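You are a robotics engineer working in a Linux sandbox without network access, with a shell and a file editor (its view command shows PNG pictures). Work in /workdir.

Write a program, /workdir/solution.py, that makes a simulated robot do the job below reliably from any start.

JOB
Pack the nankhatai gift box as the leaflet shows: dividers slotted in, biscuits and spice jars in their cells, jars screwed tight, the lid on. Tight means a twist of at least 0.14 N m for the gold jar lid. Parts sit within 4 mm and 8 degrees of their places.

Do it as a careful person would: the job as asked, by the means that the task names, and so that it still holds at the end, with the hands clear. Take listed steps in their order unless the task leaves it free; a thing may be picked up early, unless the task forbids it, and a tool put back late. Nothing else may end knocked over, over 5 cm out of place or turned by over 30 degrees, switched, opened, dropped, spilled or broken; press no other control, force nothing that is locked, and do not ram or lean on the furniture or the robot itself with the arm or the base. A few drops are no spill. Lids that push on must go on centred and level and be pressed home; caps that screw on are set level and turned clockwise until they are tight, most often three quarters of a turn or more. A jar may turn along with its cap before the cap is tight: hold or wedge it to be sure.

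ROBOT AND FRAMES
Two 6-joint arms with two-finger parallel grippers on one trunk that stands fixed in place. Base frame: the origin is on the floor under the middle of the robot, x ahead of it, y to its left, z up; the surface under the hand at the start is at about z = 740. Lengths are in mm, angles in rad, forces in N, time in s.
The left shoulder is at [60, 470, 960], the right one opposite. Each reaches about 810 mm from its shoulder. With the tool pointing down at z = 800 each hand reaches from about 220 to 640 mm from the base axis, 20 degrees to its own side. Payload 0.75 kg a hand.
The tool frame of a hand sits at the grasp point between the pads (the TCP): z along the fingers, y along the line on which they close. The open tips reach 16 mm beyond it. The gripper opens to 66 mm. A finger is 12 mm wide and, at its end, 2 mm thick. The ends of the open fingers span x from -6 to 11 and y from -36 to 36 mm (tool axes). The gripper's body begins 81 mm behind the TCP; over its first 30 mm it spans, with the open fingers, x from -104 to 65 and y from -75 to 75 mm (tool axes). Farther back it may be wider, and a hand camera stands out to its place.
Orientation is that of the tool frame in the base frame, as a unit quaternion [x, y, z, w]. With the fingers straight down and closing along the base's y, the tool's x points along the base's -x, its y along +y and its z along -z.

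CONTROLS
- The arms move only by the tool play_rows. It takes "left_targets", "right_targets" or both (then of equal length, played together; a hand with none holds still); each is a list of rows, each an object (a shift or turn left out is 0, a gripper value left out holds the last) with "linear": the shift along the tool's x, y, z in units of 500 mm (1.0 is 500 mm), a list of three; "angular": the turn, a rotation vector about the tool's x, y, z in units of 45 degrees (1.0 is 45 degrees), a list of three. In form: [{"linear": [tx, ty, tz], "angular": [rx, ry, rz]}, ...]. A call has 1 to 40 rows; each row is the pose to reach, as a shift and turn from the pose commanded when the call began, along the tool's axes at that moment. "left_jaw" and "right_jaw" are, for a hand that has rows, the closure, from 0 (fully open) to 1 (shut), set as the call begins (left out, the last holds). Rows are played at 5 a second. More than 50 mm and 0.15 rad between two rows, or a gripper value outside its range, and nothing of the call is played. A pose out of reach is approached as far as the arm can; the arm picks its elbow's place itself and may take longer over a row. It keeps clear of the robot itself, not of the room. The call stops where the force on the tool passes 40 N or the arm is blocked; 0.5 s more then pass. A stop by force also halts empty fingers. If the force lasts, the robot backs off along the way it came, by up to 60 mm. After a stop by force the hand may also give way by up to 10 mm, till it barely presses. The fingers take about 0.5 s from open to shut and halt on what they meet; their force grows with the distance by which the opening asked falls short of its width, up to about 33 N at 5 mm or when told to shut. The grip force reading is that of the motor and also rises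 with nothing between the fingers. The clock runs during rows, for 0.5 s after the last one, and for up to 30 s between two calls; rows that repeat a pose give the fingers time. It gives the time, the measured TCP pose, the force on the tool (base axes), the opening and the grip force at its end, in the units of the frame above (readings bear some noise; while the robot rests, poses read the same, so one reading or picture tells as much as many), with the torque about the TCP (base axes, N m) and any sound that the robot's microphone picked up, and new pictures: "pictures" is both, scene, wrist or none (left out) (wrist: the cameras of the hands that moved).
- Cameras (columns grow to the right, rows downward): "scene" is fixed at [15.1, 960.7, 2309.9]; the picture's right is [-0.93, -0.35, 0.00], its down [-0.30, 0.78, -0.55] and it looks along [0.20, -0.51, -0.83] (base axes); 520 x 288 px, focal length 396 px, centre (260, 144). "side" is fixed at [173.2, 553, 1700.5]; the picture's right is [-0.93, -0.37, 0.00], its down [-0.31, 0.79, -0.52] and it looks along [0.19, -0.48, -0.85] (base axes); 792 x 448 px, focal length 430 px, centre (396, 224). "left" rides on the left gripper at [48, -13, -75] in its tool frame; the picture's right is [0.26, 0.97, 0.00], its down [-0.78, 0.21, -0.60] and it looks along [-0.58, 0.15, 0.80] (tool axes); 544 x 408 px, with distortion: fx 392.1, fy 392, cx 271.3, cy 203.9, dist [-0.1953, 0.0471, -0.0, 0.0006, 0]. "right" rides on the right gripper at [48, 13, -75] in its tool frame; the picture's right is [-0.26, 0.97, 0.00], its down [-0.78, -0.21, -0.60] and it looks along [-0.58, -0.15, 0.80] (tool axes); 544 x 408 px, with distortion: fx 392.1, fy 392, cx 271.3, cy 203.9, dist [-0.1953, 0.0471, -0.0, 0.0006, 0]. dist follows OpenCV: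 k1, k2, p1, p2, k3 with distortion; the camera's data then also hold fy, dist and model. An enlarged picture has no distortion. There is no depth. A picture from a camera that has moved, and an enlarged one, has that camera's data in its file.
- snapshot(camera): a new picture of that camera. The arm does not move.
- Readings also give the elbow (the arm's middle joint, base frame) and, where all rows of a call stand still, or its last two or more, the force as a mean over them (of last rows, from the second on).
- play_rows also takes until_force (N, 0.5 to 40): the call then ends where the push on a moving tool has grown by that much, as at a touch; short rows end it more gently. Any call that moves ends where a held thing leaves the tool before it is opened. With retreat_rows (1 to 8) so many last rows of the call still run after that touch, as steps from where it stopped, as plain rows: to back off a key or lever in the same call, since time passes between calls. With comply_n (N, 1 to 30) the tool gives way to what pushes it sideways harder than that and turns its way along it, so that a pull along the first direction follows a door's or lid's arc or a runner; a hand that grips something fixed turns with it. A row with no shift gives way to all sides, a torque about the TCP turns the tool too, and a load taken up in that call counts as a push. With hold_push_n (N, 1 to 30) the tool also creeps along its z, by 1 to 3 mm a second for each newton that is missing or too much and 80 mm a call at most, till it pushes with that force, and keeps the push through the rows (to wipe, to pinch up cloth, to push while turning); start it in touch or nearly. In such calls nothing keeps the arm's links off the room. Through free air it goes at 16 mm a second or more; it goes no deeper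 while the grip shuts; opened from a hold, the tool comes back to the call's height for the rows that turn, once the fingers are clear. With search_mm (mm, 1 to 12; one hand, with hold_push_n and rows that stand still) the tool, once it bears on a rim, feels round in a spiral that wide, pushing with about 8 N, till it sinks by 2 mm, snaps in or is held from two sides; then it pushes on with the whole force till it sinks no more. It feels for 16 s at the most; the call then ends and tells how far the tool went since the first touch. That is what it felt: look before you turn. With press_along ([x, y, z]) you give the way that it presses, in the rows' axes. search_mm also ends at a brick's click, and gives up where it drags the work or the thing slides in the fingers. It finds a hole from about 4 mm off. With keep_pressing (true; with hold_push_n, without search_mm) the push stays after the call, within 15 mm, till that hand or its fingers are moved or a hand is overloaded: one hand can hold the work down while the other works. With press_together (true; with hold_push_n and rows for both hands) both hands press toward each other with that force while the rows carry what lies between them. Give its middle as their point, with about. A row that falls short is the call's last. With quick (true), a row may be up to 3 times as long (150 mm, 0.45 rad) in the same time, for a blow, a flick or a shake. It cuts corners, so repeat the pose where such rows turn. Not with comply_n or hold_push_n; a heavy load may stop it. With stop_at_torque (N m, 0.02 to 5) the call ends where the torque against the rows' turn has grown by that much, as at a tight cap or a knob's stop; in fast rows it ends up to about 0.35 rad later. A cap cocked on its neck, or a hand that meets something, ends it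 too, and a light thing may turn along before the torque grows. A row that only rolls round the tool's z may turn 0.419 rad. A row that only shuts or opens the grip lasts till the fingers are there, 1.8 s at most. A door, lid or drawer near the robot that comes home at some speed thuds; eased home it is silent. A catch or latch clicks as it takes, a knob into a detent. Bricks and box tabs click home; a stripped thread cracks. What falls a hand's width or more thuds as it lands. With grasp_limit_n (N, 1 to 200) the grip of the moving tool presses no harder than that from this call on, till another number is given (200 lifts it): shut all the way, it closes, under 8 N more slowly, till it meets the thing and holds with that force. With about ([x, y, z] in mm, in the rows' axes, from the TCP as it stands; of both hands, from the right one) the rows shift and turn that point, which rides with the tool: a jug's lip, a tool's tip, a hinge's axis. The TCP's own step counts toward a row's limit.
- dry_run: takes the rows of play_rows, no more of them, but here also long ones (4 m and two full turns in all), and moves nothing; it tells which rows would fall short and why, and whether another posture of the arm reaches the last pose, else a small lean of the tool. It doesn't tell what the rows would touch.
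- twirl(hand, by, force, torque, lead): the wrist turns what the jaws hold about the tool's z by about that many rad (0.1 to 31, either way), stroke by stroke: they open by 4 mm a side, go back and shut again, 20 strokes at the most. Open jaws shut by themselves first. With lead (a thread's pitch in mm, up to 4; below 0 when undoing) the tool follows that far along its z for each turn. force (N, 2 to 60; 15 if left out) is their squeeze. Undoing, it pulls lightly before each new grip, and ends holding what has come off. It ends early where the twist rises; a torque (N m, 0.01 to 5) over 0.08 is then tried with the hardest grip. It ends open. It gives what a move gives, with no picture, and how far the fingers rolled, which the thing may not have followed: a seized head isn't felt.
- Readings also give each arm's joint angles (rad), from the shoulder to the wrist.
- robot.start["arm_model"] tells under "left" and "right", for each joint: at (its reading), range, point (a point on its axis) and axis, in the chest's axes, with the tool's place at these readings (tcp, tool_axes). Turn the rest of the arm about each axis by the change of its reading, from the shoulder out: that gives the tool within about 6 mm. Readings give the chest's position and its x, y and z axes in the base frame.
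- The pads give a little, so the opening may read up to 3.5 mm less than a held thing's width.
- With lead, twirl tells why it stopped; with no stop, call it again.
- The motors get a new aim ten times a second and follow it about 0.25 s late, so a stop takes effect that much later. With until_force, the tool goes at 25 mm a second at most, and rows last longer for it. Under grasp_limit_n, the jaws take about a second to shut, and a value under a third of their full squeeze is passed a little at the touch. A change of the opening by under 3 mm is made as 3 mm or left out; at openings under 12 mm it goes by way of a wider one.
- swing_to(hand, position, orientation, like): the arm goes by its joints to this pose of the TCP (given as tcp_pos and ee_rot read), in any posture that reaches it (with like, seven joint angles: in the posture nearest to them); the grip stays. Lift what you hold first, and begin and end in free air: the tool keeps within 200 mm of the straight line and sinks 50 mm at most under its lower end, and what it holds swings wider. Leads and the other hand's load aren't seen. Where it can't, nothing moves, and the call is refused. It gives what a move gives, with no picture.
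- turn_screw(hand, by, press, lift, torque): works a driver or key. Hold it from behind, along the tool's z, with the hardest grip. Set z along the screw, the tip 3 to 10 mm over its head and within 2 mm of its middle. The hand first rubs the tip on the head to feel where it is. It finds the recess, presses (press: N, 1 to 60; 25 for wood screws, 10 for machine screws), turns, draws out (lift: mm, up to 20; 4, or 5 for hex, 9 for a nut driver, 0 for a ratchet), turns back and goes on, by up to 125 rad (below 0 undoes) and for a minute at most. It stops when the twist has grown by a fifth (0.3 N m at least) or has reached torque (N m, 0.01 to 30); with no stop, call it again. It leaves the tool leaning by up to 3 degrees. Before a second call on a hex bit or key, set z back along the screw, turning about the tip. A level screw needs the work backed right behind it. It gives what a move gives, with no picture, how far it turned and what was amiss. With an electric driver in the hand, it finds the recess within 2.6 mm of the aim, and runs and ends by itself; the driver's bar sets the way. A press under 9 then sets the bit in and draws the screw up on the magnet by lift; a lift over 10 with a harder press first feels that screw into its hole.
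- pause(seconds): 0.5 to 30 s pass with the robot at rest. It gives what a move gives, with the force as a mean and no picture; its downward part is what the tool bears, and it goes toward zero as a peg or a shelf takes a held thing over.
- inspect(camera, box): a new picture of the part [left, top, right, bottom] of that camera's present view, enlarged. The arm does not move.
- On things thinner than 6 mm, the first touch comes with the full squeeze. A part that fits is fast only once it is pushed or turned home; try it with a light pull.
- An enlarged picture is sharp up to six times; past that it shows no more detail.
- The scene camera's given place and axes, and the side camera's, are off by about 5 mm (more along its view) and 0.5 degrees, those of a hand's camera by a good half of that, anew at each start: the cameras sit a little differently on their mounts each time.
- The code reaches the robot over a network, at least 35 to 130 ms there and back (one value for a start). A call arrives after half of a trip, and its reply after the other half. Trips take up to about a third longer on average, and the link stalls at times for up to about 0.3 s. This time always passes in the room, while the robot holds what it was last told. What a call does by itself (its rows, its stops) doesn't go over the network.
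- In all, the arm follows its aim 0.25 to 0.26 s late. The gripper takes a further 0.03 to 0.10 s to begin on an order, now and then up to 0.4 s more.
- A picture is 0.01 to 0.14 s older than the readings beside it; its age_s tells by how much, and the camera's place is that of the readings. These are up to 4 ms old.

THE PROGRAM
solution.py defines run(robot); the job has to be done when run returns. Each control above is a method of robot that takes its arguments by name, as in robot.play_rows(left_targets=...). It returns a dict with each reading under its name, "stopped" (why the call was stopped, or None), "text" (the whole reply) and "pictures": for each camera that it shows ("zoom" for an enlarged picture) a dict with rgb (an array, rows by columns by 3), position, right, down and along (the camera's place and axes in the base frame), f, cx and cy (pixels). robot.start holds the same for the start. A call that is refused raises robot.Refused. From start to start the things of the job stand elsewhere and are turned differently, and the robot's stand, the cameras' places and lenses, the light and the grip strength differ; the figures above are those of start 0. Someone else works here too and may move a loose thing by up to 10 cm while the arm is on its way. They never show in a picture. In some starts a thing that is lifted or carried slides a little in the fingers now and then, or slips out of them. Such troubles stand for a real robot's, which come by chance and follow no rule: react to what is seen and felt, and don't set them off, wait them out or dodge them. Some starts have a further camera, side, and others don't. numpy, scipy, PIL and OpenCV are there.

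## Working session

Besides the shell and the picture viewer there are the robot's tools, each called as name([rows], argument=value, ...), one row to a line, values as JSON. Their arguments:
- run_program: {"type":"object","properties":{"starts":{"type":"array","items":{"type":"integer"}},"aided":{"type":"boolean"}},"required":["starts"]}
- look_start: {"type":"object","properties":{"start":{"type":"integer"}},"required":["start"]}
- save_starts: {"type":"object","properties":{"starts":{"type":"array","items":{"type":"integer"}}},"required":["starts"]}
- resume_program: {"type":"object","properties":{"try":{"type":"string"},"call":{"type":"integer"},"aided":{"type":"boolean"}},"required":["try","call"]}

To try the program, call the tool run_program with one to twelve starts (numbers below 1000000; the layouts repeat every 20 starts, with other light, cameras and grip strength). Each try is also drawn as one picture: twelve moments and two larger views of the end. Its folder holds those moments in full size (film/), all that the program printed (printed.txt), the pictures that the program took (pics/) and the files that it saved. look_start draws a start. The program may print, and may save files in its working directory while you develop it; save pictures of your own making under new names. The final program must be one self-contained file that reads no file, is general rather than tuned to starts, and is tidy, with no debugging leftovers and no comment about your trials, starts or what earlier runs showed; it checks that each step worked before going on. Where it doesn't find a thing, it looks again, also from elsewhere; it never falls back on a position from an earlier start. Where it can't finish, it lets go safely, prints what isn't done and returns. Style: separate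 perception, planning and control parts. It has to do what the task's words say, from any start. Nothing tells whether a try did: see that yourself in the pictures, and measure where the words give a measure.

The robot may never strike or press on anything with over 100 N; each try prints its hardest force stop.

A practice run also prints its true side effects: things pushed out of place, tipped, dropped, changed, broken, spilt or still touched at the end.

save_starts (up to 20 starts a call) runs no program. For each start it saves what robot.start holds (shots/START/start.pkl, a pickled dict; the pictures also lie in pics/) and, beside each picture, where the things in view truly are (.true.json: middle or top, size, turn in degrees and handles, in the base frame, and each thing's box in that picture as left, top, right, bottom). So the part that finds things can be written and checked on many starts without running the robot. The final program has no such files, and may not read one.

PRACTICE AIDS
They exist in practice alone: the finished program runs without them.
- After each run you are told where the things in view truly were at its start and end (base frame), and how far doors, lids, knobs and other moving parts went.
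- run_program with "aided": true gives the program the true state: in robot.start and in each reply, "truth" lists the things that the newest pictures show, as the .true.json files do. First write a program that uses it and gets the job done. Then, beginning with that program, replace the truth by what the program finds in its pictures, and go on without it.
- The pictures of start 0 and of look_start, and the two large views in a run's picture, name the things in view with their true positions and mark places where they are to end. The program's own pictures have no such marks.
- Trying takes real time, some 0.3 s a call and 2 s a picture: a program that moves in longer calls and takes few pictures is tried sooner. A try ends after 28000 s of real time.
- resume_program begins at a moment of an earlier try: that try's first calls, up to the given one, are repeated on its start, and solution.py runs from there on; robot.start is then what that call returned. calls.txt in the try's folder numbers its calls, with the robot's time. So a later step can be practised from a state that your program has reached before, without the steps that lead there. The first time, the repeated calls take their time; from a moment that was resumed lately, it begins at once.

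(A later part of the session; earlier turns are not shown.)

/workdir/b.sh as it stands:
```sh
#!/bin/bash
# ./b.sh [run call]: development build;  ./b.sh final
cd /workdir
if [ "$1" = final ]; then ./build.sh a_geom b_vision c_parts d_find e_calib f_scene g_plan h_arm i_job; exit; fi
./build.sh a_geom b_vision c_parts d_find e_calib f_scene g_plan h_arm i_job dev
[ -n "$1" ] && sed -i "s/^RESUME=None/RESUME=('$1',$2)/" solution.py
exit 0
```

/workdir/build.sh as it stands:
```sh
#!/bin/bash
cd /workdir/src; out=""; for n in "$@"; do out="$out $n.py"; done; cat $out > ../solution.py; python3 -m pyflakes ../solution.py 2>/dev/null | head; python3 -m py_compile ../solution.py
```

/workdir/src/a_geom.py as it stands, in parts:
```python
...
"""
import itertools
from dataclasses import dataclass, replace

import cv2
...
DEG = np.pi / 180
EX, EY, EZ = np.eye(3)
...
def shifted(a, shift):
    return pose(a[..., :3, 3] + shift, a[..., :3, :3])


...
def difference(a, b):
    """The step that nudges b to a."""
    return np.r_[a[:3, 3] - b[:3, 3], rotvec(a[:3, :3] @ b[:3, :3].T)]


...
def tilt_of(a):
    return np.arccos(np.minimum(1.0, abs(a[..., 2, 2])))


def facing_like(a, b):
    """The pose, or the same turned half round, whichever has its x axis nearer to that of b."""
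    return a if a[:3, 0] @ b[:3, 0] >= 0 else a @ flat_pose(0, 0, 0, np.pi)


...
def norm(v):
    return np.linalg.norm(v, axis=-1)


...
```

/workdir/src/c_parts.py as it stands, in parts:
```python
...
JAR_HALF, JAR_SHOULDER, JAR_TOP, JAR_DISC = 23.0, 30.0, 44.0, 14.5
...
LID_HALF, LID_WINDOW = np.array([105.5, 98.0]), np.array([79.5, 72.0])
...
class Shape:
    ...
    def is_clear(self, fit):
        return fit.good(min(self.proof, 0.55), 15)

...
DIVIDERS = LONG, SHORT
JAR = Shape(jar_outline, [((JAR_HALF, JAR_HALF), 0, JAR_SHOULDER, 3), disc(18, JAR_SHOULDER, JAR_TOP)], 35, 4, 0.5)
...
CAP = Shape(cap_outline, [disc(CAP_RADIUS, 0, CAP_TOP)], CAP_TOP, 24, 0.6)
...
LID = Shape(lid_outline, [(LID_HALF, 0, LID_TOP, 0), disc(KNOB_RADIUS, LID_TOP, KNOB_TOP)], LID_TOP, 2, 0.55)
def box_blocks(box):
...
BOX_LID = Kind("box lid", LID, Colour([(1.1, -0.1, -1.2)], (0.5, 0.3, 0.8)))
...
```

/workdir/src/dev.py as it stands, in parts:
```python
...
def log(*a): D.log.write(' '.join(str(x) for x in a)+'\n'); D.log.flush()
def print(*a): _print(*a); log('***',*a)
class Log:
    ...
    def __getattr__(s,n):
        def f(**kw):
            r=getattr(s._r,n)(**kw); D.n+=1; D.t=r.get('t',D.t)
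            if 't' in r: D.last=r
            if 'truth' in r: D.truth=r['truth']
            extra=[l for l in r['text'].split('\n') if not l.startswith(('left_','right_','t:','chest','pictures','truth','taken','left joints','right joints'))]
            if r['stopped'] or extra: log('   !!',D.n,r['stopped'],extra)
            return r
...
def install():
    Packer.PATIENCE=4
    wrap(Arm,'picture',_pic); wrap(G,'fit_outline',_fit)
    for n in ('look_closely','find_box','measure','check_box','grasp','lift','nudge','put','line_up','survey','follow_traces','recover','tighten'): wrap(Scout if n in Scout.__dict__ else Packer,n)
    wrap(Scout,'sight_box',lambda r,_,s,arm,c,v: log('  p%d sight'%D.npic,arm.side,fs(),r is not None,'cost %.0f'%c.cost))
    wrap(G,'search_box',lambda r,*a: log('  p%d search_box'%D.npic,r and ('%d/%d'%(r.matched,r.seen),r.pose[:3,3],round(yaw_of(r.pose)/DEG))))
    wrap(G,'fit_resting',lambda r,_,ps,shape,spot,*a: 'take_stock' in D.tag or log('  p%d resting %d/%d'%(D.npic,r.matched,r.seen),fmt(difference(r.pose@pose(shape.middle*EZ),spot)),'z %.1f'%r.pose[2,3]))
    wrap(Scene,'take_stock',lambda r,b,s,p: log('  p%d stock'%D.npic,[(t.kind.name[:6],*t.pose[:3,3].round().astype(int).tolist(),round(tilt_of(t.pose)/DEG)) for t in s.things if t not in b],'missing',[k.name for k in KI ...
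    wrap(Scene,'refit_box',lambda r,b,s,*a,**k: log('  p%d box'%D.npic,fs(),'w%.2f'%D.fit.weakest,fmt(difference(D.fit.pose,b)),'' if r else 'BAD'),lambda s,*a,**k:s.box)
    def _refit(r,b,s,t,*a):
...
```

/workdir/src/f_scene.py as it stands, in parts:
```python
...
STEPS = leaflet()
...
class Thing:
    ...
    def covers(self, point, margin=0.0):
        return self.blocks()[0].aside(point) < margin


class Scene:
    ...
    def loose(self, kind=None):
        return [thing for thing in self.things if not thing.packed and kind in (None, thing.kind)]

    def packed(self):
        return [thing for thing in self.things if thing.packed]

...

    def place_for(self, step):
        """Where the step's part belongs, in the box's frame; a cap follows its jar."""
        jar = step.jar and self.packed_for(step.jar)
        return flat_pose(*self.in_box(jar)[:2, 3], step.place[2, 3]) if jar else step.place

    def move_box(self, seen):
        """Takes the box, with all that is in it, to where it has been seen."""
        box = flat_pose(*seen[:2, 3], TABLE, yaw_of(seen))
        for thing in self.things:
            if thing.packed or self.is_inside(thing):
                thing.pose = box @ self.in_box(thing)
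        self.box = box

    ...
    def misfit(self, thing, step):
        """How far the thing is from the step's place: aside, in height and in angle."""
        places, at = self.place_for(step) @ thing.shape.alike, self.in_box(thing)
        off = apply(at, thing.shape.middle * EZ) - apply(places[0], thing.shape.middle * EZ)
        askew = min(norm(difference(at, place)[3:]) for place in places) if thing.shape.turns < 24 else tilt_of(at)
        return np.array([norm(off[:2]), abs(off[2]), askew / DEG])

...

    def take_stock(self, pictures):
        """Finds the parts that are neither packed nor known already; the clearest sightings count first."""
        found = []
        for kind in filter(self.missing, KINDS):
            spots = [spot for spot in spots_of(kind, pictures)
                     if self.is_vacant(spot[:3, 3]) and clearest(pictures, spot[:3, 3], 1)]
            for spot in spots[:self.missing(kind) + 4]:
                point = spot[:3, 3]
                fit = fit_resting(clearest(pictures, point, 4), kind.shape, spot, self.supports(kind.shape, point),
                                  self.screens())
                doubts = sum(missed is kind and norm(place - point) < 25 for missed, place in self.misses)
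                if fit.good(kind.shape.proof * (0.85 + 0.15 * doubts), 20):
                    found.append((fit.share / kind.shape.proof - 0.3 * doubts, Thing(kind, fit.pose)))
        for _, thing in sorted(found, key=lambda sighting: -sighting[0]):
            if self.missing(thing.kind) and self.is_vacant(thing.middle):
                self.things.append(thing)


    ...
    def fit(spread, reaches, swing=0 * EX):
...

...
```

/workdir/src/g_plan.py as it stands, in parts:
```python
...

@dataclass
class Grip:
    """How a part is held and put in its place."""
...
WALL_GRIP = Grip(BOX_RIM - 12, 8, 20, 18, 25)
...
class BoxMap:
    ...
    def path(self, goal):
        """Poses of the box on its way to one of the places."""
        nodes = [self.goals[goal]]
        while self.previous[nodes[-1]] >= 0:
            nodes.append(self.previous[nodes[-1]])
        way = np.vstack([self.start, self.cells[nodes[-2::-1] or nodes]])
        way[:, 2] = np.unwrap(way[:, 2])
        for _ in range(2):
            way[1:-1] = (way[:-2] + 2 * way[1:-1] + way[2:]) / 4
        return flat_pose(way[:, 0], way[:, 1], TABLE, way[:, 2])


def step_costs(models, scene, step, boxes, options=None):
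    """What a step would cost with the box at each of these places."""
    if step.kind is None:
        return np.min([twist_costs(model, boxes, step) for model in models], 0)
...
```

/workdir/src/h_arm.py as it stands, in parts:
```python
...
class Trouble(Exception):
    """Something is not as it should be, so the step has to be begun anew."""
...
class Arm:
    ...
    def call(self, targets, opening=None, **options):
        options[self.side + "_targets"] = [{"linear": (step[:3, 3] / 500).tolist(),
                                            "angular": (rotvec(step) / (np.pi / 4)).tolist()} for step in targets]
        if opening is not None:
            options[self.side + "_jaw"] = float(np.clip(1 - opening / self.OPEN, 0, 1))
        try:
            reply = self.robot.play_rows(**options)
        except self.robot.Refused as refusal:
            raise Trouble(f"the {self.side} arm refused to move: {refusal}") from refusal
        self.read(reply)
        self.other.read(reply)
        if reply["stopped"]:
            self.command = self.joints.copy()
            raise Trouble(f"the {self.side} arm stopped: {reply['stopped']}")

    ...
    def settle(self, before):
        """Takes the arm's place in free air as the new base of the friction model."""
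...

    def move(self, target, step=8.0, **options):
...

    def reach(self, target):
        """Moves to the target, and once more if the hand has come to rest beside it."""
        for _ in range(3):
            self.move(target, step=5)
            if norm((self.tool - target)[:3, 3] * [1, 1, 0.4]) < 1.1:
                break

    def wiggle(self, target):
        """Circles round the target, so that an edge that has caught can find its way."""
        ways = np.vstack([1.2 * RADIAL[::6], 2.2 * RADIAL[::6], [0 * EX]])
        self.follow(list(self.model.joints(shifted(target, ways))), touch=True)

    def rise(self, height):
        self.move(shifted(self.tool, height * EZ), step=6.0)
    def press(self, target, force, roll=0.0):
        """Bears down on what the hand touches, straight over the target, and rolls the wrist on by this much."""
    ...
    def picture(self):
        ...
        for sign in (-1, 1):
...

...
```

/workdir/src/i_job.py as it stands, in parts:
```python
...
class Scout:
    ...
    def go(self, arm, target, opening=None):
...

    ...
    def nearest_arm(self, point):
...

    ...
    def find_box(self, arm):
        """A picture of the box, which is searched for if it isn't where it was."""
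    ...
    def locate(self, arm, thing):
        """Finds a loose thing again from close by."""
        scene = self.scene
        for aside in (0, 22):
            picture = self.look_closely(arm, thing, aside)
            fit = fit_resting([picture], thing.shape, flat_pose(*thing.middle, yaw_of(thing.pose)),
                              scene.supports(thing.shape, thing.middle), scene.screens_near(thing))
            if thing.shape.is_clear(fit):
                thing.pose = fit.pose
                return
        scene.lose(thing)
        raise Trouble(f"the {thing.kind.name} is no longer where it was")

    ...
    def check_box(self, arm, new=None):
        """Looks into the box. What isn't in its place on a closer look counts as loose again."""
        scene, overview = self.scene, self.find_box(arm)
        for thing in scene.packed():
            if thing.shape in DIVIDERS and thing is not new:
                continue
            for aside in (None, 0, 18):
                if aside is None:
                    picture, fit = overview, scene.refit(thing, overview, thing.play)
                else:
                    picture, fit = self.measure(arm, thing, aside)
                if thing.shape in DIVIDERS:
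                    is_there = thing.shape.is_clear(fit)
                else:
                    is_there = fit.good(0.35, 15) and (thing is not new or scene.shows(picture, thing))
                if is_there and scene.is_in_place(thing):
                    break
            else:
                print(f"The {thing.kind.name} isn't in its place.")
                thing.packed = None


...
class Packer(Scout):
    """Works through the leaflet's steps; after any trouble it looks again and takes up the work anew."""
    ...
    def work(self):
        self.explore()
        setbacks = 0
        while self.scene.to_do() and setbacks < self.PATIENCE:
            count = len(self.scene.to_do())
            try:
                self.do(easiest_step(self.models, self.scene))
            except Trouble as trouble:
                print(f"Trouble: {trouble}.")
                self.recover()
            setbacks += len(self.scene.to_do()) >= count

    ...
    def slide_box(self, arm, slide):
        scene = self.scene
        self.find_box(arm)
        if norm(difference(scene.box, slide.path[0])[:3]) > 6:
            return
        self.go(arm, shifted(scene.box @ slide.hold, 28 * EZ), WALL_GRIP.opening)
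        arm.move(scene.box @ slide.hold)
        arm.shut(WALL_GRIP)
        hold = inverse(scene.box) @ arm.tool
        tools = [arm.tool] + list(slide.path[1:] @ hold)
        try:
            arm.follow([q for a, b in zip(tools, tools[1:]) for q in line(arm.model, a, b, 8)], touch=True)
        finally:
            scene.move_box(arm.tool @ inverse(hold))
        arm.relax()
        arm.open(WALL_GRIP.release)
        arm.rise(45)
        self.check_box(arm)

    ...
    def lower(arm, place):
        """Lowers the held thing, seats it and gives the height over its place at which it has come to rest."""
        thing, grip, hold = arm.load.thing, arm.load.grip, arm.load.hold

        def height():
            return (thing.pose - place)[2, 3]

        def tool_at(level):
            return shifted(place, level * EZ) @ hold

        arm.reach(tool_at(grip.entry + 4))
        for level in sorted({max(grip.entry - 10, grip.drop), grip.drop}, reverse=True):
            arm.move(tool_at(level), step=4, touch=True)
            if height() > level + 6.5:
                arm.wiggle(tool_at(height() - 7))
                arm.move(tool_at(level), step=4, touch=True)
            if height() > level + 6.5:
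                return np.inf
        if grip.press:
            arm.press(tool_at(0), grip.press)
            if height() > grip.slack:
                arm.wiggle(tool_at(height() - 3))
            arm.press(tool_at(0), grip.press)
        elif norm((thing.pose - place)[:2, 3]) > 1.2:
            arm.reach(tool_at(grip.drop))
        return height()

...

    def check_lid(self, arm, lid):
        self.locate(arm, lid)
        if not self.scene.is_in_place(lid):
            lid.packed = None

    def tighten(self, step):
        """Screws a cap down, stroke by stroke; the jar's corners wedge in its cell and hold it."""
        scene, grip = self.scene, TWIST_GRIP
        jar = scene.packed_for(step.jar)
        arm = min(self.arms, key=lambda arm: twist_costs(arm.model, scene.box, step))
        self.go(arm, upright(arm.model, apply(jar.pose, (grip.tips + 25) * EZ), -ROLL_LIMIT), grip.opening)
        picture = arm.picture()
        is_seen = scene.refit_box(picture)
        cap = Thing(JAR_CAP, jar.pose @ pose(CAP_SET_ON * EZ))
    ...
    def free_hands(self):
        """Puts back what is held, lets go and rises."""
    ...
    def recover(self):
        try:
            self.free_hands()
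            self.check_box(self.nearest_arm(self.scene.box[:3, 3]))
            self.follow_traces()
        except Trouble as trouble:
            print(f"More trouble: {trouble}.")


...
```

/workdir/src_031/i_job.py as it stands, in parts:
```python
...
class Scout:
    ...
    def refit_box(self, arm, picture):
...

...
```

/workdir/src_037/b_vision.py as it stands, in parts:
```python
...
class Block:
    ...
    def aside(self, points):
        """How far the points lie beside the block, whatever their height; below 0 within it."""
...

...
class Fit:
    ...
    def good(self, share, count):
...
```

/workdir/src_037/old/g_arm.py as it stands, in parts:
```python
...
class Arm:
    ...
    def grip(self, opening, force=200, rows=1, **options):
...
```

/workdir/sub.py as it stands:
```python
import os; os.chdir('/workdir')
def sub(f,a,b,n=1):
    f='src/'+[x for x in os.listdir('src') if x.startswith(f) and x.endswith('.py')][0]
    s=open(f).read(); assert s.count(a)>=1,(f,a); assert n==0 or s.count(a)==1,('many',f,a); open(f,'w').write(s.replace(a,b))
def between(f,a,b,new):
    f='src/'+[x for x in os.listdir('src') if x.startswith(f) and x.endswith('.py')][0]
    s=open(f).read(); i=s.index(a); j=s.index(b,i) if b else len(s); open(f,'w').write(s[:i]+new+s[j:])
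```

```bash
cd /workdir; cp -r src src_038; cat > e.py <<'EOF'
from sub import *
# plausible heights
sub('f_','''    def take_stock(self, pictures):''','''    def can_rest(self, shape, at):
        """Whether a thing can lie at this pose; what seems to float or to be sunk is a thing of another kind."""
        supports = self.supports(shape, at[:3, 3])
        heaped = box_blocks(self.box)[0].aside(at[:3, 3]) < (LID_HALF[0] if shape is LID else 15)
        return min(supports) - 6 < at[2, 3] < max(supports) + 6 + JAR_TOP * heaped

    def take_stock(self, pictures):''')
sub('f_','''                if fit.good(kind.shape.proof * (0.85 + 0.15 * doubts), 20):''',
'''                if fit.good(kind.shape.proof * (0.85 + 0.15 * doubts), 20) and self.can_rest(kind.shape, fit.pose):''')
sub('i_','''            if thing.shape.is_clear(fit):
                thing.pose = fit.pose
                return
''','''            if thing.shape.is_clear(fit) and scene.can_rest(thing.shape, fit.pose):
                thing.pose = fit.pose
                return
''')
# jar under a new cap
sub('i_','''            if thing.shape in DIVIDERS and thing is not new:
                continue
''','''            if thing.shape in DIVIDERS and thing is not new or new and thing.packed is hidden:
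                continue
''')
sub('i_','''        scene, overview = self.scene, self.find_box(arm)
''','''        scene, overview, hidden = self.scene, self.find_box(arm), new and new.packed.jar
''')
sub('i_','or new and thing.packed is hidden','or thing.packed is hidden')
# reach stops when blocked
between('h_','    def reach(self, target):','    def wiggle','''    def reach(self, target):
        """Moves to the target, and once more if the hand has come to rest beside it, unless something bears it."""
        for _ in range(3):
            before = self.joints
            self.move(target, step=5, touch=True)
            miss = (self.tool - target)[:3, 3]
            if miss[2] > 7:
                break
            self.settle(before)
            if norm(miss * [1, 1, 0.4]) < 1.1:
                break

''')
# force stops while seating
sub('h_','''@dataclass
class Load:''','''class Blocked(Trouble):
    """The force on a hand has passed its limit."""


@dataclass
class Load:''')
sub('h_','''            raise Trouble(f"the {self.side} arm stopped: {reply['stopped']}")''',
'''            raise (Blocked if "force" in reply["stopped"] else Trouble)(reply["stopped"])''')
sub('i_','''        if grip.press:
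            arm.press(tool_at(0), grip.press)
            if height() > grip.slack:
                arm.wiggle(tool_at(height() - 3))
            arm.press(tool_at(0), grip.press)
''','''        if grip.press:
            with suppress(Blocked):
                arm.press(tool_at(0), grip.press)
                if height() > grip.slack:
                    arm.wiggle(tool_at(height() - 3))
                arm.press(tool_at(0), grip.press)
''')
sub('a_','import itertools\n','import itertools\nfrom contextlib import suppress\n')
# lid check
between('i_','    def check_lid','    def tighten','''    def check_lid(self, arm, lid):
        """A lid whose foot is down at the box's floor is home, even if the press has pushed both aside a little."""
        scene = self.scene
        self.locate(arm, lid)
        if np.all(scene.misfit(lid, STEPS[-1]) < (25, 3, 15)) and tilt_of(lid.pose) < 1.5 * DEG:
            seen = lid.pose
            scene.move_box(facing_like(seen, scene.box))
            lid.pose, lid.packed = seen, STEPS[-1]
        else:
            print("The box lid isn't home.")
            lid.packed = None

''')
sub('i_','''            self.free_hands()
            self.check_box(self.nearest_arm(self.scene.box[:3, 3]))
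''','''            self.free_hands()
            arm = self.nearest_arm(self.scene.box[:3, 3])
            lids = list(filter(self.scene.is_inside, self.scene.loose(BOX_LID)))
            self.check_lid(arm, *lids) if lids else self.check_box(arm)
''')
# slide: look once more before going down
between('i_','''        self.find_box(arm)
        if norm(difference(scene.box, slide.path[0])''','        arm.move(scene.box @ slide.hold)','''        for _ in range(2):
            self.find_box(arm)
            if norm(difference(scene.box, slide.path[0])[:3]) > 6:
                return
            self.go(arm, shifted(scene.box @ slide.hold, 28 * EZ), WALL_GRIP.opening)
            if scene.refit_box(arm.picture(), weakest=-1):
                break
''')
EOF
python3 e.py; sed -n '/def check_box/,/^$/p;/def check_part/,/^$/p' src/i_job.py
```

```text
    def check_box(self, arm, new=None):
        """Looks into the box. What isn't in its place on a closer look counts as loose again."""
        scene, overview, hidden = self.scene, self.find_box(arm), new and new.packed.jar
        for thing in scene.packed():
            if thing.shape in DIVIDERS and thing is not new or thing.packed is hidden:
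                continue
            for aside in (None, 0, 18):
                if aside is None:
                    picture, fit = overview, scene.refit(thing, overview, thing.play)
                else:
                    picture, fit = self.measure(arm, thing, aside)
                if thing.shape in DIVIDERS:
                    is_there = thing.shape.is_clear(fit)
                else:
                    is_there = fit.good(0.35, 15) and (thing is not new or scene.shows(picture, thing))
                if is_there and scene.is_in_place(thing):
                    break
            else:
                print(f"The {thing.kind.name} isn't in its place.")
                thing.packed = None

    def check_part(self, arm, thing, step):
        self.check_box(arm, thing)
        if step.jar and thing.packed:
            jar = self.scene.packed_for(step.jar)
            jar.shape, jar.pose = CLOSED_JAR, shifted(jar.pose, (thing.pose - jar.pose)[:3, 3] * [1, 1, 0])
            self.scene.things.remove(thing)
```

```bash
cd /workdir; cat > e.py <<'EOF'
from sub import *
sub('i_','''        scene, overview, hidden = self.scene, self.find_box(arm), new and new.packed.jar
''','''        scene, overview = self.scene, self.find_box(arm)
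''')
sub('i_','or thing.packed is hidden','or scene.is_covered(thing)')
sub('f_','''    def place_for(self, step):''','''    def is_covered(self, jar):
        """Whether a loose lid hides this open jar."""
        return jar.shape is JAR and any(cap.shape is CAP and cap.covers(jar.middle) for cap in self.things)

    def place_for(self, step):''')
sub('i_','''    except Trouble as trouble:
        print(f"Giving up''','''    except Exception as trouble:
        print(f"Giving up''')
sub('dev','Packer.PATIENCE=4','''Packer.PATIENCE=8
    work=Packer.work
    def _work(s):
        try: work(s)
        except Exception:
            import traceback; print(traceback.format_exc()); raise
    Packer.work=_work''')
sub('dev',"if r['stopped'] or extra: log(","extra=[l for l in extra if not l.startswith('stops so far')]\n            if r['stopped'] or extra: log(")
EOF
python3 e.py; ./b.sh; python3 -c "import solution"
```

```text
(no output)
```

run_program(starts=[141,155,157,158,147,151,156,150], aided=true)

```text
start 141: the program ran to its end; ended at 1227 s after 690 calls; force stops 0; side effects: none; picture: runs/039_start141/film.png
truly, at the start (base frame, mm): gift box middle [498.0, -83.0, 753.0], turned -93.0 degrees; long divider middle [490.0, 185.0, 758.0], turned -94.0 degrees; long divider middle [530.0, 182.0, 758.0], turned -94.0 degrees; short divider middle [570.0, 180.0, 758.0], turned -94.0 degrees; short divider middle [610.0, 177.0, 758.0], turned -94.0 degrees; square saffron jar middle [443.0, 233.0, 770.0], turned -1.0 degrees; square pistachio jar middle [371.0, 91.0, 770.0], turned 80.0 degrees; square clove jar middle [333.0, 306.0, 770.0], turned -135.0 degrees; cardamom biscuit case middle [335.0, -536.0, 756.0], turned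 -153.0 degrees; rose biscuit case middle [300.0, -246.0, 764.0], turned -34.0 degrees; cocoa biscuit case middle [317.0, -437.0, 764.0], turned -90.0 degrees; cocoa biscuit case middle [387.0, -273.0, 764.0], turned -90.0 degrees; rose biscuit case middle [494.0, -531.0, 756.0], turned -166.0 degrees; cardamom biscuit case middle [317.0, -355.0, 764.0], turned -90.0 degrees; gift box lid middle [532.0, -355.0, 786.0], turned -90.0 degrees; gold jar lid middle [558.0, 393.0, 746.0], turned -176.0 degrees
truly, at the end (base frame, mm): gift box middle [333.0, -45.0, 753.0], turned 180.0 degrees; long divider middle [333.0, -16.0, 756.0], turned 180.0 degrees; long divider middle [333.0, -74.0, 756.0], turned -180.0 degrees; short divider middle [365.0, -46.0, 757.0], turned -90.0 degrees; short divider middle [302.0, -45.0, 756.0], turned -90.0 degrees; square saffron jar middle [394.0, -45.0, 768.0], turned -90.0 degrees; square pistachio jar middle [334.0, -46.0, 768.0], turned 180.0 degrees; square clove jar middle [269.0, -46.0, 768.0], turned 180.0 degrees; cardamom biscuit case middle [271.0, -102.0, 762.0], turned -92.0 degrees; rose biscuit case middle [334.0, 12.0, 762.0], turned -124.0 degrees; cocoa biscuit case middle [397.0, -103.0, 762.0], turned -30.0 degrees; cocoa biscuit case middle [273.0, 14.0, 762.0], turned 106.0 degrees; rose biscuit case middle [333.0, -102.0, 762.0], turned -106.0 degrees; cardamom biscuit case middle [394.0, 11.0, 762.0], turned -43.0 degrees; gift box lid middle [333.0, -45.0, 784.0], turned -1.0 degrees; gold jar lid middle [269.0, -46.0, 787.0], turned 144.0 degrees
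The long divider isn't in its place.
The pistachio jar isn't in its place.
The box is packed and closed.

start 155: the program ran to its end; ended at 1285 s after 764 calls; force stops 0; side effects: none; picture: runs/039_start155/film.png
truly, at the start (base frame, mm): gift box middle [597.0, 98.0, 753.0], turned -90.0 degrees; long divider middle [530.0, 350.0, 758.0], turned -90.0 degrees; long divider middle [570.0, 350.0, 758.0], turned -90.0 degrees; short divider middle [610.0, 350.0, 758.0], turned -90.0 degrees; short divider middle [650.0, 350.0, 758.0], turned -90.0 degrees; square saffron jar middle [361.0, 507.0, 762.0], turned 129.0 degrees; square pistachio jar middle [463.0, 294.0, 770.0], turned -11.0 degrees; square clove jar middle [483.0, 369.0, 770.0], turned -75.0 degrees; cardamom biscuit case middle [442.0, -196.0, 764.0], turned -94.0 degrees; rose biscuit case middle [378.0, -109.0, 764.0], turned -94.0 degrees; cocoa biscuit case middle [356.0, -309.0, 764.0], turned -74.0 degrees; cocoa biscuit case middle [448.0, -115.0, 764.0], turned -94.0 degrees; rose biscuit case middle [520.0, -361.0, 756.0], turned 115.0 degrees; cardamom biscuit case middle [372.0, -191.0, 764.0], turned -94.0 degrees; gift box lid middle [586.0, -207.0, 786.0], turned -94.0 degrees; gold jar lid middle [485.0, 473.0, 753.0], turned -167.0 degrees
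truly, at the end (base frame, mm): gift box middle [381.0, 45.0, 753.0], turned 179.0 degrees; long divider middle [380.0, 16.0, 756.0], turned -1.0 degrees; long divider middle [381.0, 74.0, 756.0], turned 179.0 degrees; short divider middle [412.0, 44.0, 756.0], turned -91.0 degrees; short divider middle [349.0, 46.0, 756.0], turned 89.0 degrees; square saffron jar middle [443.0, 45.0, 768.0], turned -2.0 degrees; square pistachio jar middle [380.0, 45.0, 768.0], turned -91.0 degrees; square clove jar middle [318.0, 45.0, 768.0], turned 179.0 degrees; cardamom biscuit case middle [317.0, -12.0, 762.0], turned 9.0 degrees; rose biscuit case middle [382.0, 105.0, 762.0], turned -64.0 degrees; cocoa biscuit case middle [320.0, 102.0, 762.0], turned -150.0 degrees; cocoa biscuit case middle [443.0, -15.0, 762.0], turned -7.0 degrees; rose biscuit case middle [379.0, -13.0, 762.0], turned -158.0 degrees; cardamom biscuit case middle [444.0, 102.0, 762.0], turned 160.0 degrees; gift box lid middle [380.0, 46.0, 784.0], turned -1.0 degrees; gold jar lid middle [318.0, 45.0, 787.0], turned -47.0 degrees
The saffron jar isn't in its place.
The pistachio jar isn't in its place.
The pistachio jar isn't in its place.
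Trouble: stopped in row 5 (right hand): the held thing left the tool; the commanded pose is now the measured one.
The cocoa biscuit isn't in its place.
The box is packed and closed.

start 157: the program ran to its end; ended at 1112 s after 655 calls; force stops 0; side effects: none; picture: runs/039_start157/film.png
truly, at the start (base frame, mm): gift box middle [454.0, -64.0, 753.0], turned 14.0 degrees; long divider middle [530.0, 200.0, 758.0], turned -90.0 degrees; long divider middle [570.0, 200.0, 758.0], turned -90.0 degrees; short divider middle [610.0, 200.0, 758.0], turned -90.0 degrees; short divider middle [650.0, 200.0, 758.0], turned -90.0 degrees; square saffron jar middle [469.0, 248.0, 770.0], turned -79.0 degrees; square pistachio jar middle [460.0, 120.0, 770.0], turned -90.0 degrees; square clove jar middle [547.0, 353.0, 762.0], turned -83.0 degrees; cardamom biscuit case middle [444.0, -338.0, 764.0], turned -92.0 degrees; rose biscuit case middle [376.0, -254.0, 764.0], turned -92.0 degrees; cocoa biscuit case middle [423.0, -529.0, 756.0], turned 108.0 degrees; cocoa biscuit case middle [446.0, -256.0, 764.0], turned -92.0 degrees; rose biscuit case middle [402.0, -428.0, 764.0], turned 132.0 degrees; cardamom biscuit case middle [374.0, -336.0, 764.0], turned -92.0 degrees; gift box lid middle [589.0, -343.0, 786.0], turned -92.0 degrees; gold jar lid middle [473.0, 405.0, 746.0], turned -56.0 degrees
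truly, at the end (base frame, mm): gift box middle [385.0, -92.0, 753.0], turned 0.0 degrees; long divider middle [386.0, -63.0, 756.0], turned 0.0 degrees; long divider middle [385.0, -121.0, 756.0], turned 0.0 degrees; short divider middle [354.0, -92.0, 756.0], turned -89.0 degrees; short divider middle [417.0, -92.0, 756.0], turned -89.0 degrees; square saffron jar middle [449.0, -91.0, 768.0], turned 1.0 degrees; square pistachio jar middle [386.0, -92.0, 768.0], turned 0.0 degrees; square clove jar middle [323.0, -93.0, 768.0], turned -179.0 degrees; cardamom biscuit case middle [323.0, -150.0, 762.0], turned -62.0 degrees; rose biscuit case middle [386.0, -150.0, 762.0], turned -77.0 degrees; cocoa biscuit case middle [450.0, -149.0, 762.0], turned 78.0 degrees; cocoa biscuit case middle [324.0, -38.0, 762.0], turned -1.0 degrees; rose biscuit case middle [384.0, -35.0, 762.0], turned 73.0 degrees; cardamom biscuit case middle [448.0, -34.0, 762.0], turned -62.0 degrees; gift box lid middle [386.0, -90.0, 784.0], turned 0.0 degrees; gold jar lid middle [386.0, -92.0, 787.0], turned 64.0 degrees
The saffron jar isn't in its place.
The box is packed and closed.

start 158: the program ran to its end; ended at 1201 s after 689 calls; force stops 0; side effects: none; picture: runs/039_start158/film.png
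truly, at the start (base frame, mm): gift box middle [595.0, 75.0, 753.0], turned -90.0 degrees; long divider middle [580.0, 350.0, 758.0], turned -90.0 degrees; long divider middle [620.0, 350.0, 758.0], turned -90.0 degrees; short divider middle [660.0, 350.0, 758.0], turned -90.0 degrees; short divider middle [700.0, 350.0, 758.0], turned -90.0 degrees; square saffron jar middle [617.0, 500.0, 764.0], turned 111.0 degrees; square pistachio jar middle [500.0, 218.0, 767.0], turned -97.0 degrees; square clove jar middle [533.0, 382.0, 770.0], turned -91.0 degrees; cardamom biscuit case middle [507.0, -384.0, 756.0], turned -106.0 degrees; rose biscuit case middle [379.0, -139.0, 763.0], turned -175.0 degrees; cocoa biscuit case middle [420.0, -380.0, 756.0], turned 113.0 degrees; cocoa biscuit case middle [487.0, -123.0, 764.0], turned -90.0 degrees; rose biscuit case middle [638.0, -316.0, 764.0], turned 122.0 degrees; cardamom biscuit case middle [404.0, -284.0, 764.0], turned 4.0 degrees; gift box lid middle [643.0, -149.0, 785.0], turned -91.0 degrees; gold jar lid middle [401.0, 374.0, 754.0], turned 72.0 degrees
truly, at the end (base frame, mm): gift box middle [429.0, 44.0, 753.0], turned -12.0 degrees; long divider middle [423.0, 16.0, 756.0], turned -12.0 degrees; long divider middle [436.0, 73.0, 756.0], turned -12.0 degrees; short divider middle [399.0, 51.0, 756.0], turned -102.0 degrees; short divider middle [460.0, 38.0, 756.0], turned 78.0 degrees; square saffron jar middle [368.0, 57.0, 768.0], turned 79.0 degrees; square pistachio jar middle [429.0, 44.0, 768.0], turned 168.0 degrees; square clove jar middle [490.0, 32.0, 768.0], turned 169.0 degrees; cardamom biscuit case middle [358.0, 0.0, 762.0], turned -87.0 degrees; rose biscuit case middle [441.0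, 101.0, 762.0], turned -75.0 degrees; cocoa biscuit case middle [477.0, -25.0, 762.0], turned -153.0 degrees; cocoa biscuit case middle [380.0, 113.0, 762.0], turned 79.0 degrees; rose biscuit case middle [417.0, -11.0, 762.0], turned 139.0 degrees; cardamom biscuit case middle [501.0, 88.0, 762.0], turned 97.0 degrees; gift box lid middle [430.0, 43.0, 784.0], turned -12.0 degrees; gold jar lid middle [429.0, 44.0, 787.0], turned 126.0 degrees
Trouble: stopped in row 5 (right hand): the held thing left the tool; the commanded pose is now the measured one.
The pistachio jar isn't in its place.
The box is packed and closed.

start 147: the program ran to its end; ended at 1353 s after 792 calls; force stops 0; side effects: none; picture: runs/039_start147/film.png
truly, at the start (base frame, mm): gift box middle [467.0, 108.0, 753.0], turned -97.0 degrees; long divider middle [480.0, 400.0, 758.0], turned -90.0 degrees; long divider middle [520.0, 400.0, 758.0], turned -90.0 degrees; short divider middle [560.0, 400.0, 758.0], turned -90.0 degrees; short divider middle [600.0, 400.0, 758.0], turned -90.0 degrees; square saffron jar middle [332.0, 574.0, 762.0], turned -2.0 degrees; square pistachio jar middle [401.0, 265.0, 767.0], turned 2.0 degrees; square clove jar middle [436.0, 541.0, 766.0], turned 172.0 degrees; cardamom biscuit case middle [315.0, -157.0, 764.0], turned 178.0 degrees; rose biscuit case middle [306.0, -71.0, 764.0], turned -55.0 degrees; cocoa biscuit case middle [322.0, -247.0, 764.0], turned -87.0 degrees; cocoa biscuit case middle [385.0, -80.0, 764.0], turned -87.0 degrees; rose biscuit case middle [392.0, -244.0, 764.0], turned -87.0 degrees; cardamom biscuit case middle [488.0, -340.0, 756.0], turned -173.0 degrees; gift box lid middle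 [533.0, -155.0, 786.0], turned -87.0 degrees; gold jar lid middle [513.0, 551.0, 746.0], turned 103.0 degrees
truly, at the end (base frame, mm): gift box middle [325.0, 78.0, 753.0], turned -1.0 degrees; long divider middle [324.0, 49.0, 756.0], turned -1.0 degrees; long divider middle [325.0, 107.0, 756.0], turned -1.0 degrees; short divider middle [293.0, 78.0, 756.0], turned 89.0 degrees; short divider middle [356.0, 78.0, 756.0], turned 89.0 degrees; square saffron jar middle [261.0, 78.0, 768.0], turned 90.0 degrees; square pistachio jar middle [325.0, 79.0, 768.0], turned -1.0 degrees; square clove jar middle [385.0, 76.0, 768.0], turned 90.0 degrees; cardamom biscuit case middle [263.0, 24.0, 762.0], turned -3.0 degrees; rose biscuit case middle [326.0, 19.0, 762.0], turned 144.0 degrees; cocoa biscuit case middle [387.0, 21.0, 762.0], turned -82.0 degrees; cocoa biscuit case middle [262.0, 136.0, 762.0], turned 93.0 degrees; rose biscuit case middle [326.0, 138.0, 762.0], turned -176.0 degrees; cardamom biscuit case middle [387.0, 133.0, 762.0], turned 52.0 degrees; gift box lid middle [326.0, 77.0, 784.0], turned -1.0 degrees; gold jar lid middle [325.0, 79.0, 787.0], turned -74.0 degrees
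The clove jar has caught on something.
The saffron jar isn't in its place.
The clove jar isn't in its place.
Trouble: stopped in row 6 (right hand): the held thing left the tool; the commanded pose is now the measured one.
Trouble: the cocoa biscuit is no longer where it was.
The pistachio jar isn't in its place.
The box lid has caught on something.
The box is packed and closed.

start 151: the program ran to its end; ended at 362 s after 189 calls; force stops 0; side effects: none; picture: runs/039_start151/film.png
truly, at the start (base frame, mm): gift box middle [452.0, 110.0, 753.0], turned -11.0 degrees; long divider middle [480.0, 400.0, 758.0], turned -90.0 degrees; long divider middle [520.0, 400.0, 758.0], turned -90.0 degrees; short divider middle [560.0, 400.0, 758.0], turned -90.0 degrees; short divider middle [600.0, 400.0, 758.0], turned -90.0 degrees; square saffron jar middle [449.0, 578.0, 762.0], turned 173.0 degrees; square pistachio jar middle [391.0, 298.0, 770.0], turned 118.0 degrees; square clove jar middle [410.0, 480.0, 770.0], turned -90.0 degrees; cardamom biscuit case middle [307.0, -234.0, 764.0], turned 168.0 degrees; rose biscuit case middle [291.0, -70.0, 764.0], turned 125.0 degrees; cocoa biscuit case middle [318.0, -311.0, 756.0], turned 131.0 degrees; cocoa biscuit case middle [387.0, -73.0, 764.0], turned -90.0 degrees; rose biscuit case middle [496.0, -339.0, 756.0], turned -41.0 degrees; cardamom biscuit case middle [317.0, -155.0, 764.0], turned -90.0 degrees; gift box lid middle [545.0, -127.0, 786.0], turned 178.0 degrees; gold jar lid middle [330.0, 480.0, 754.0], turned 90.0 degrees
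truly, at the end (base frame, mm): gift box middle [452.0, 110.0, 753.0], turned -11.0 degrees; long divider middle [480.0, 400.0, 758.0], turned -90.0 degrees; long divider middle [520.0, 400.0, 758.0], turned -90.0 degrees; short divider middle [560.0, 400.0, 758.0], turned -90.0 degrees; short divider middle [600.0, 400.0, 758.0], turned -90.0 degrees; square saffron jar middle [449.0, 578.0, 762.0], turned 173.0 degrees; square pistachio jar middle [391.0, 298.0, 770.0], turned 118.0 degrees; square clove jar middle [410.0, 480.0, 770.0], turned -90.0 degrees; cardamom biscuit case middle [307.0, -234.0, 764.0], turned 168.0 degrees; rose biscuit case middle [291.0, -70.0, 764.0], turned 125.0 degrees; cocoa biscuit case middle [318.0, -311.0, 756.0], turned 131.0 degrees; cocoa biscuit case middle [387.0, -73.0, 764.0], turned -90.0 degrees; rose biscuit case middle [496.0, -339.0, 756.0], turned -41.0 degrees; cardamom biscuit case middle [317.0, -155.0, 764.0], turned -90.0 degrees; gift box lid middle [545.0, -127.0, 786.0], turned 178.0 degrees; gold jar lid middle [330.0, 480.0, 754.0], turned 90.0 degrees
Traceback (most recent call last):
  File "solution.py", line 2233, in _work
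    try: work(s)
         ~~~~^^^
  File "solution.py", line 1879, in work
    self.explore()
    ~~~~~~~~~~~~^^
  File "solution.py", line 1787, in explore
    self.calibrate()
    ~~~~~~~~~~~~~~^^
  File "solution.py", line 1756, in calibrate
    raise Trouble("the box is not to be found")
<run_path>.Trouble: the box is not to be found

Giving up: the box is not to be found.
Not done: long divider in its place; long divider in its place; short divider in its place; short divider in its place; saffron jar in its place; pistachio jar in its place; clove jar in its place; lid on the saffron jar; lid on the pistachio jar; lid on the clove jar; saffron jar screwed tight; pistachio jar screwed tight; clove jar screwed tight; cocoa biscuit in its place; rose biscuit in its place; cardamom biscuit in its place; cardamom biscuit in its place; rose biscuit in its place; cocoa biscuit in its place; box lid in its place.

start 156: the program ran to its end; ended at 1271 s after 703 calls; force stops 0; side effects: none; picture: runs/039_start156/film.png
truly, at the start (base frame, mm): gift box middle [533.0, 95.0, 753.0], turned 6.0 degrees; long divider middle [530.0, 350.0, 758.0], turned -90.0 degrees; long divider middle [570.0, 350.0, 758.0], turned -90.0 degrees; short divider middle [610.0, 350.0, 758.0], turned -90.0 degrees; short divider middle [650.0, 350.0, 758.0], turned -90.0 degrees; square saffron jar middle [385.0, 505.0, 762.0], turned 34.0 degrees; square pistachio jar middle [326.0, 418.0, 767.0], turned -91.0 degrees; square clove jar middle [460.0, 430.0, 770.0], turned -90.0 degrees; cardamom biscuit case middle [349.0, -325.0, 764.0], turned -159.0 degrees; rose biscuit case middle [331.0, -130.0, 763.0], turned 95.0 degrees; cocoa biscuit case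 middle [502.0, -368.0, 756.0], turned 107.0 degrees; cocoa biscuit case middle [437.0, -123.0, 764.0], turned -90.0 degrees; rose biscuit case middle [437.0, -287.0, 764.0], turned -90.0 degrees; cardamom biscuit case middle [367.0, -205.0, 764.0], turned -90.0 degrees; gift box lid middle [582.0, -205.0, 786.0], turned -90.0 degrees; gold jar lid middle [544.0, 499.0, 746.0], turned 60.0 degrees
truly, at the end (base frame, mm): gift box middle [386.0, 38.0, 753.0], turned 90.0 degrees; long divider middle [357.0, 39.0, 756.0], turned 90.0 degrees; long divider middle [415.0, 38.0, 756.0], turned 90.0 degrees; short divider middle [386.0, 7.0, 756.0], turned 0.0 degrees; short divider middle [386.0, 69.0, 756.0], turned 180.0 degrees; square saffron jar middle [386.0, 101.0, 768.0], turned 0.0 degrees; square pistachio jar middle [386.0, 39.0, 768.0], turned -90.0 degrees; square clove jar middle [386.0, -23.0, 768.0], turned -90.0 degrees; cardamom biscuit case middle [329.0, 100.0, 762.0], turned -10.0 degrees; rose biscuit case middle [327.0, 39.0, 762.0], turned -96.0 degrees; cocoa biscuit case middle [443.0, 100.0, 762.0], turned -28.0 degrees; cocoa biscuit case middle [328.0, -23.0, 762.0], turned 119.0 degrees; rose biscuit case middle [444.0, 37.0, 762.0], turned 104.0 degrees; cardamom biscuit case middle [442.0, -24.0, 762.0], turned 15.0 degrees; gift box lid middle [385.0, 37.0, 784.0], turned -90.0 degrees; gold jar lid middle [386.0, -23.0, 787.0], turned 179.0 degrees
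The rose biscuit isn't in its place.
The clove jar isn't in its place.
The rose biscuit isn't in its place.
The box is packed and closed.

start 150: the program ran to its end; ended at 1149 s after 670 calls; force stops 0; side effects: none; picture: runs/039_start150/film.png
truly, at the start (base frame, mm): gift box middle [486.0, -90.0, 753.0], turned -81.0 degrees; long divider middle [480.0, 200.0, 758.0], turned -90.0 degrees; long divider middle [520.0, 200.0, 758.0], turned -90.0 degrees; short divider middle [560.0, 200.0, 758.0], turned -90.0 degrees; short divider middle [600.0, 200.0, 758.0], turned -90.0 degrees; square saffron jar middle [431.0, 272.0, 770.0], turned 34.0 degrees; square pistachio jar middle [421.0, 85.0, 770.0], turned -80.0 degrees; square clove jar middle [450.0, 353.0, 762.0], turned -4.0 degrees; cardamom biscuit case middle [334.0, -339.0, 764.0], turned 1.0 degrees; rose biscuit case middle [317.0, -273.0, 764.0], turned -90.0 degrees; cocoa biscuit case middle [485.0, -511.0, 756.0], turned 77.0 degrees; cocoa biscuit case middle [387.0, -273.0, 764.0], turned -90.0 degrees; rose biscuit case middle [387.0, -437.0, 764.0], turned -90.0 degrees; cardamom biscuit case middle [356.0, -523.0, 756.0], turned 87.0 degrees; gift box lid middle [532.0, -355.0, 786.0], turned -90.0 degrees; gold jar lid middle [344.0, 298.0, 754.0], turned -97.0 degrees
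truly, at the end (base frame, mm): gift box middle [315.0, -45.0, 753.0], turned -15.0 degrees; long divider middle [308.0, -73.0, 756.0], turned 165.0 degrees; long divider middle [323.0, -17.0, 756.0], turned -15.0 degrees; short divider middle [285.0, -37.0, 756.0], turned -105.0 degrees; short divider middle [346.0, -53.0, 756.0], turned -105.0 degrees; square saffron jar middle [256.0, -30.0, 768.0], turned -14.0 degrees; square pistachio jar middle [314.0, -46.0, 768.0], turned -15.0 degrees; square clove jar middle [374.0, -61.0, 768.0], turned 76.0 degrees; cardamom biscuit case middle [392.0, -4.0, 762.0], turned 0.0 degrees; rose biscuit case middle [300.0, -102.0, 762.0], turned -30.0 degrees; cocoa biscuit case middle [361.0, -116.0, 762.0], turned -117.0 degrees; cocoa biscuit case middle [268.0, 26.0, 762.0], turned -74.0 degrees; rose biscuit case middle [330.0, 12.0, 762.0], turned -61.0 degrees; cardamom biscuit case middle [239.0, -87.0, 762.0], turned 148.0 degrees; gift box lid middle [316.0, -44.0, 784.0], turned -15.0 degrees; gold jar lid middle [256.0, -30.0, 787.0], turned -138.0 degrees
The short divider has caught on something.
The pistachio jar isn't in its place.
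The box is packed and closed.
```

```bash
cd /workdir; cut -c1-150 runs/039_start151/dev.txt | head -80
```

```text
  p1 search_box ('182/212', array([473.7, 129.7, 744. ]), -10)
  p2 sight left 323/332 True cost 3
  p3 sight left 245/252 True cost 4
  p4 sight left 221/232 True cost 5
  p5 sight left 338/388 True cost 8
  p6 sight left 270/282 True cost 11
  p7 sight left 220/221 True cost 15
  p8 sight left 280/306 True cost 21
  p9 sight left 274/281 True cost 23
  p10 sight left 347/360 True cost 29
  p11 sight left 302/369 True cost 30
  p12 sight right 260/366 True cost 39
  p13 sight right 195/270 True cost 65
  p14 sight right 165/254 True cost 85
  p15 sight right 303/361 False cost 85
  p16 sight right 243/272 True cost 137
  p17 sight right 241/253 False cost 137
  p18 sight right 277/316 False cost 137
  p19 search_box ('340/357', array([454.6, 105.1, 739.7]), -10)
  p20 sight left 325/340 True cost 2
  p21 sight left 243/251 True cost 4
  p22 sight left 223/236 True cost 6
  p23 sight left 343/388 True cost 9
  p24 sight left 264/276 True cost 11
  p25 sight left 217/217 True cost 13
  p26 sight left 283/308 True cost 18
  p27 sight left 271/283 True cost 20
  p28 sight left 346/359 True cost 24
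  p29 sight left 304/369 True cost 27
  p30 sight right 254/366 True cost 35
  p31 sight right 192/267 True cost 61
  p32 sight right 169/258 True cost 83
  p33 sight right 312/373 False cost 83
  p34 sight right 242/273 True cost 134
  p35 sight right 240/251 False cost 134
  p36 sight right 279/316 False cost 134
  p37 search_box ('152/253', array([464.7,  94.8, 731.3]), -100)
  p38 search_box ('292/307', array([471.9, 129.2, 740.6]), -11)
  p38 sight left 27/147 True cost 4
  p39 sight left 252/259 True cost 5
  p40 sight left 226/236 True cost 6
  p41 sight left 342/389 True cost 7
  p42 sight left 269/280 True cost 10
  p43 sight left 219/220 True cost 16
  p44 sight left 285/311 True cost 19
  p45 sight left 272/284 True cost 21
  p46 sight left 350/362 True cost 28
  p47 sight left 306/369 True cost 31
  p48 sight right 249/359 True cost 40
  p49 sight right 201/274 True cost 63
  p50 sight right 167/258 True cost 83
  p51 sight right 308/367 False cost 83
  p52 sight right 234/258 True cost 124
  p53 sight right 241/251 False cost 124
  p54 sight right 282/322 False cost 124
  p55 search_box ('177/207', array([455.9, 104.5, 739.1]), -10)
  p56 sight left 322/336 True cost 3
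  p57 sight left 256/260 True cost 4
  p58 sight left 210/233 True cost 7
  p59 sight left 339/388 True cost 8
  p60 sight left 266/278 True cost 12
  p61 sight left 216/217 True cost 22
  p62 sight left 283/307 True cost 24
  p63 sight left 276/284 True cost 29
  p64 sight left 347/361 True cost 31
  p65 sight left 308/369 True cost 37
  p66 sight right 258/363 True cost 46
  p67 sight right 224/271 False cost 46
  p68 sight right 177/260 True cost 66
  p69 sight right 307/371 False cost 66
  p70 sight right 269/313 True cost 118
  p71 sight right 232/241 False cost 118
  p72 search_box ('259/329', array([454.6, 103.1, 739.8]), -11)
  p73 sight left 321/333 True cost 3
  p74 sight left 247/255 True cost 4
  p75 sight left 223/238 True cost 7
  p76 sight left 340/387 True cost 11
  p77 sight left 270/282 True cost 13
  p78 sight left 219/223 True cost 16
  p79 sight left 279/307 True cost 19
```

```bash
cd /workdir; for r in 155 158 147; do echo "== $r"; grep -n -B9 -A14 "\*\*\*.*\(slipped out\|left the\)" runs/039_start$r/dev.txt | grep -v "in box\| box [0-9]\|!!" | cut -c1-150 | head -24; done
```

```text
== 155
426-STEP 13 cocoa biscuit in its place call 601 t 1004 real 1842
427-  locate right cocoa biscuit [ 451.  -113.2  746.8]
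428-  p128 resting 75/96 [-0.0 -0.2 0.7 -0.0 0.0 0.0] z 747.4
429-  p129 refit cocoa biscuit 47/74 [0.5 0.4 -0.4 -0.1 -0.2 -0.0] 
430-     move c607 [2.4 -2.0 3.2 0.3 -0.4 -0.2] e1.33 tilt 6 gap 63.0
431-     move c608 [-1.7 1.8 1.5 0.1 -0.0 -0.2] e1.34 tilt 6 gap 63.0
432-     shut c609 47.4 [-0.8 -0.5 -2.6 -0.3 0.2 -0.0]
434:*** Trouble: stopped in row 5 (right hand): the held thing left the tool; the commanded pose is now the measured one.
442-*** The cocoa biscuit isn't in its place.
446-STEP 18 cocoa biscuit in its place call 622 t 1042 real 1893
447-  locate left cocoa biscuit [435.9 120.8 746.3]
448-  p133 resting 69/96 [-0.1 0.1 -1.2 0.0 0.0 -0.0] z 745.1
== 158
331-  locate right rose biscuit [ 384.8 -138.6  744.1]
332-  p105 resting 96/96 [0.4 0.8 3.2 -1.3 -8.6 1.3] z 746.3
333-  p106 refit rose biscuit 83/96 [0.7 0.4 0.4 -0.5 -2.9 -0.0] 
334-     move c502 [-0.5 -0.8 -2.1 0.2 0.4 -0.2] e1.51 tilt 12 gap 63.1
335-     move c503 [-1.2 -0.2 1.2 -0.0 -0.2 0.1] e1.50 tilt 12 gap 63.1
336-     shut c504 47.9 [1.5 0.4 -1.1 -0.1 -0.1 0.0]
338:*** Trouble: stopped in row 5 (right hand): the held thing left the tool; the commanded pose is now the measured one.
344-STEP 15 cardamom biscuit in its place call 513 t 913 real 1637
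345-  locate right cardamom biscuit [ 405.3 -282.8  748.1]
346-  p108 resting 90/96 [-0.2 0.2 0.6 -0.0 0.0 -0.0] z 748.7
347-  p109 refit cardamom biscuit 58/82 [0.7 0.3 0.4 0.1 -0.2 0.0] 
348-     move c519 [0.6 -0.6 0.6 -0.5 -0.0 -0.3] e1.91 tilt 0 gap 63.1
349-     move c520 [-0.5 1.3 -0.0 0.4 -0.1 0.0] e1.92 tilt 0 gap 63.1
350-     shut c521 48.1 [-0.2 -0.2 -0.4 0.0 0.0 0.0]
351-     move c522 [-1.4 -1.2 -1.9 -0.3 0.3 -0.1] e1.92 tilt 1 gap 48.1
352-  p110 held 36/51 35/60 37/60 37/61 [-0.1 -0.1 0.1 -0.0 0.0 0.0] 
== 147
376-  locate right cocoa biscuit [ 326.5 -241.2  747.8]
377-  p113 resting 80/96 [-0.2 -0.7 -0.0 -0.0 0.0 0.0] z 747.8
378-  p114 refit cocoa biscuit 33/48 [0.3 -0.1 0.2 -0.0 0.1 0.0] 
379-     move c536 [-0.4 -0.9 -0.0 0.0 -0.1 0.1] e2.34 tilt 18 gap 61.9
380-     move c537 [-0.9 -1.4 0.8 -0.2 0.2 -0.3] e2.34 tilt 18 gap 61.9
381-     shut c538 47.8 [0.1 1.4 -0.1 0.2 -0.3 0.1]
382-     move c539 [-2.3 -1.3 -3.0 -0.4 0.3 0.2] e2.34 tilt 18 gap 47.8
384:*** Trouble: stopped in row 6 (right hand): the held thing left the tool; the commanded pose is now the measured one.
390-STEP 15 cardamom biscuit in its place call 547 t 961 real 1824
391-  locate right cardamom biscuit [ 494.3 -331.3  740.4]
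392-  p116 resting 90/96 [-1.1 -0.2 0.3 -0.0 -0.0 -0.0] z 740.7
393-  p117 refit cardamom biscuit 52/75 [0.1 -0.1 -0.2 0.0 -0.1 0.0] 
394-     move c553 [0.9 1.6 2.0 0.2 -0.4 -0.0] e1.72 tilt 6 gap 62.9
395-     move c554 [-0.5 -0.5 -1.5 0.0 0.2 0.2] e1.73 tilt 6 gap 62.9
396-     shut c555 47.5 [-0.9 -0.8 -1.6 -0.2 0.1 0.1]
397-     move c556 [-2.5 -1.4 -3.4 -0.3 1.0 -0.1] e1.72 tilt 6 gap 47.5
398-  p118 held 33/54 31/51 32/52 31/51 [-0.1 -0.3 -0.2 -0.0 -0.0 0.0] 
```

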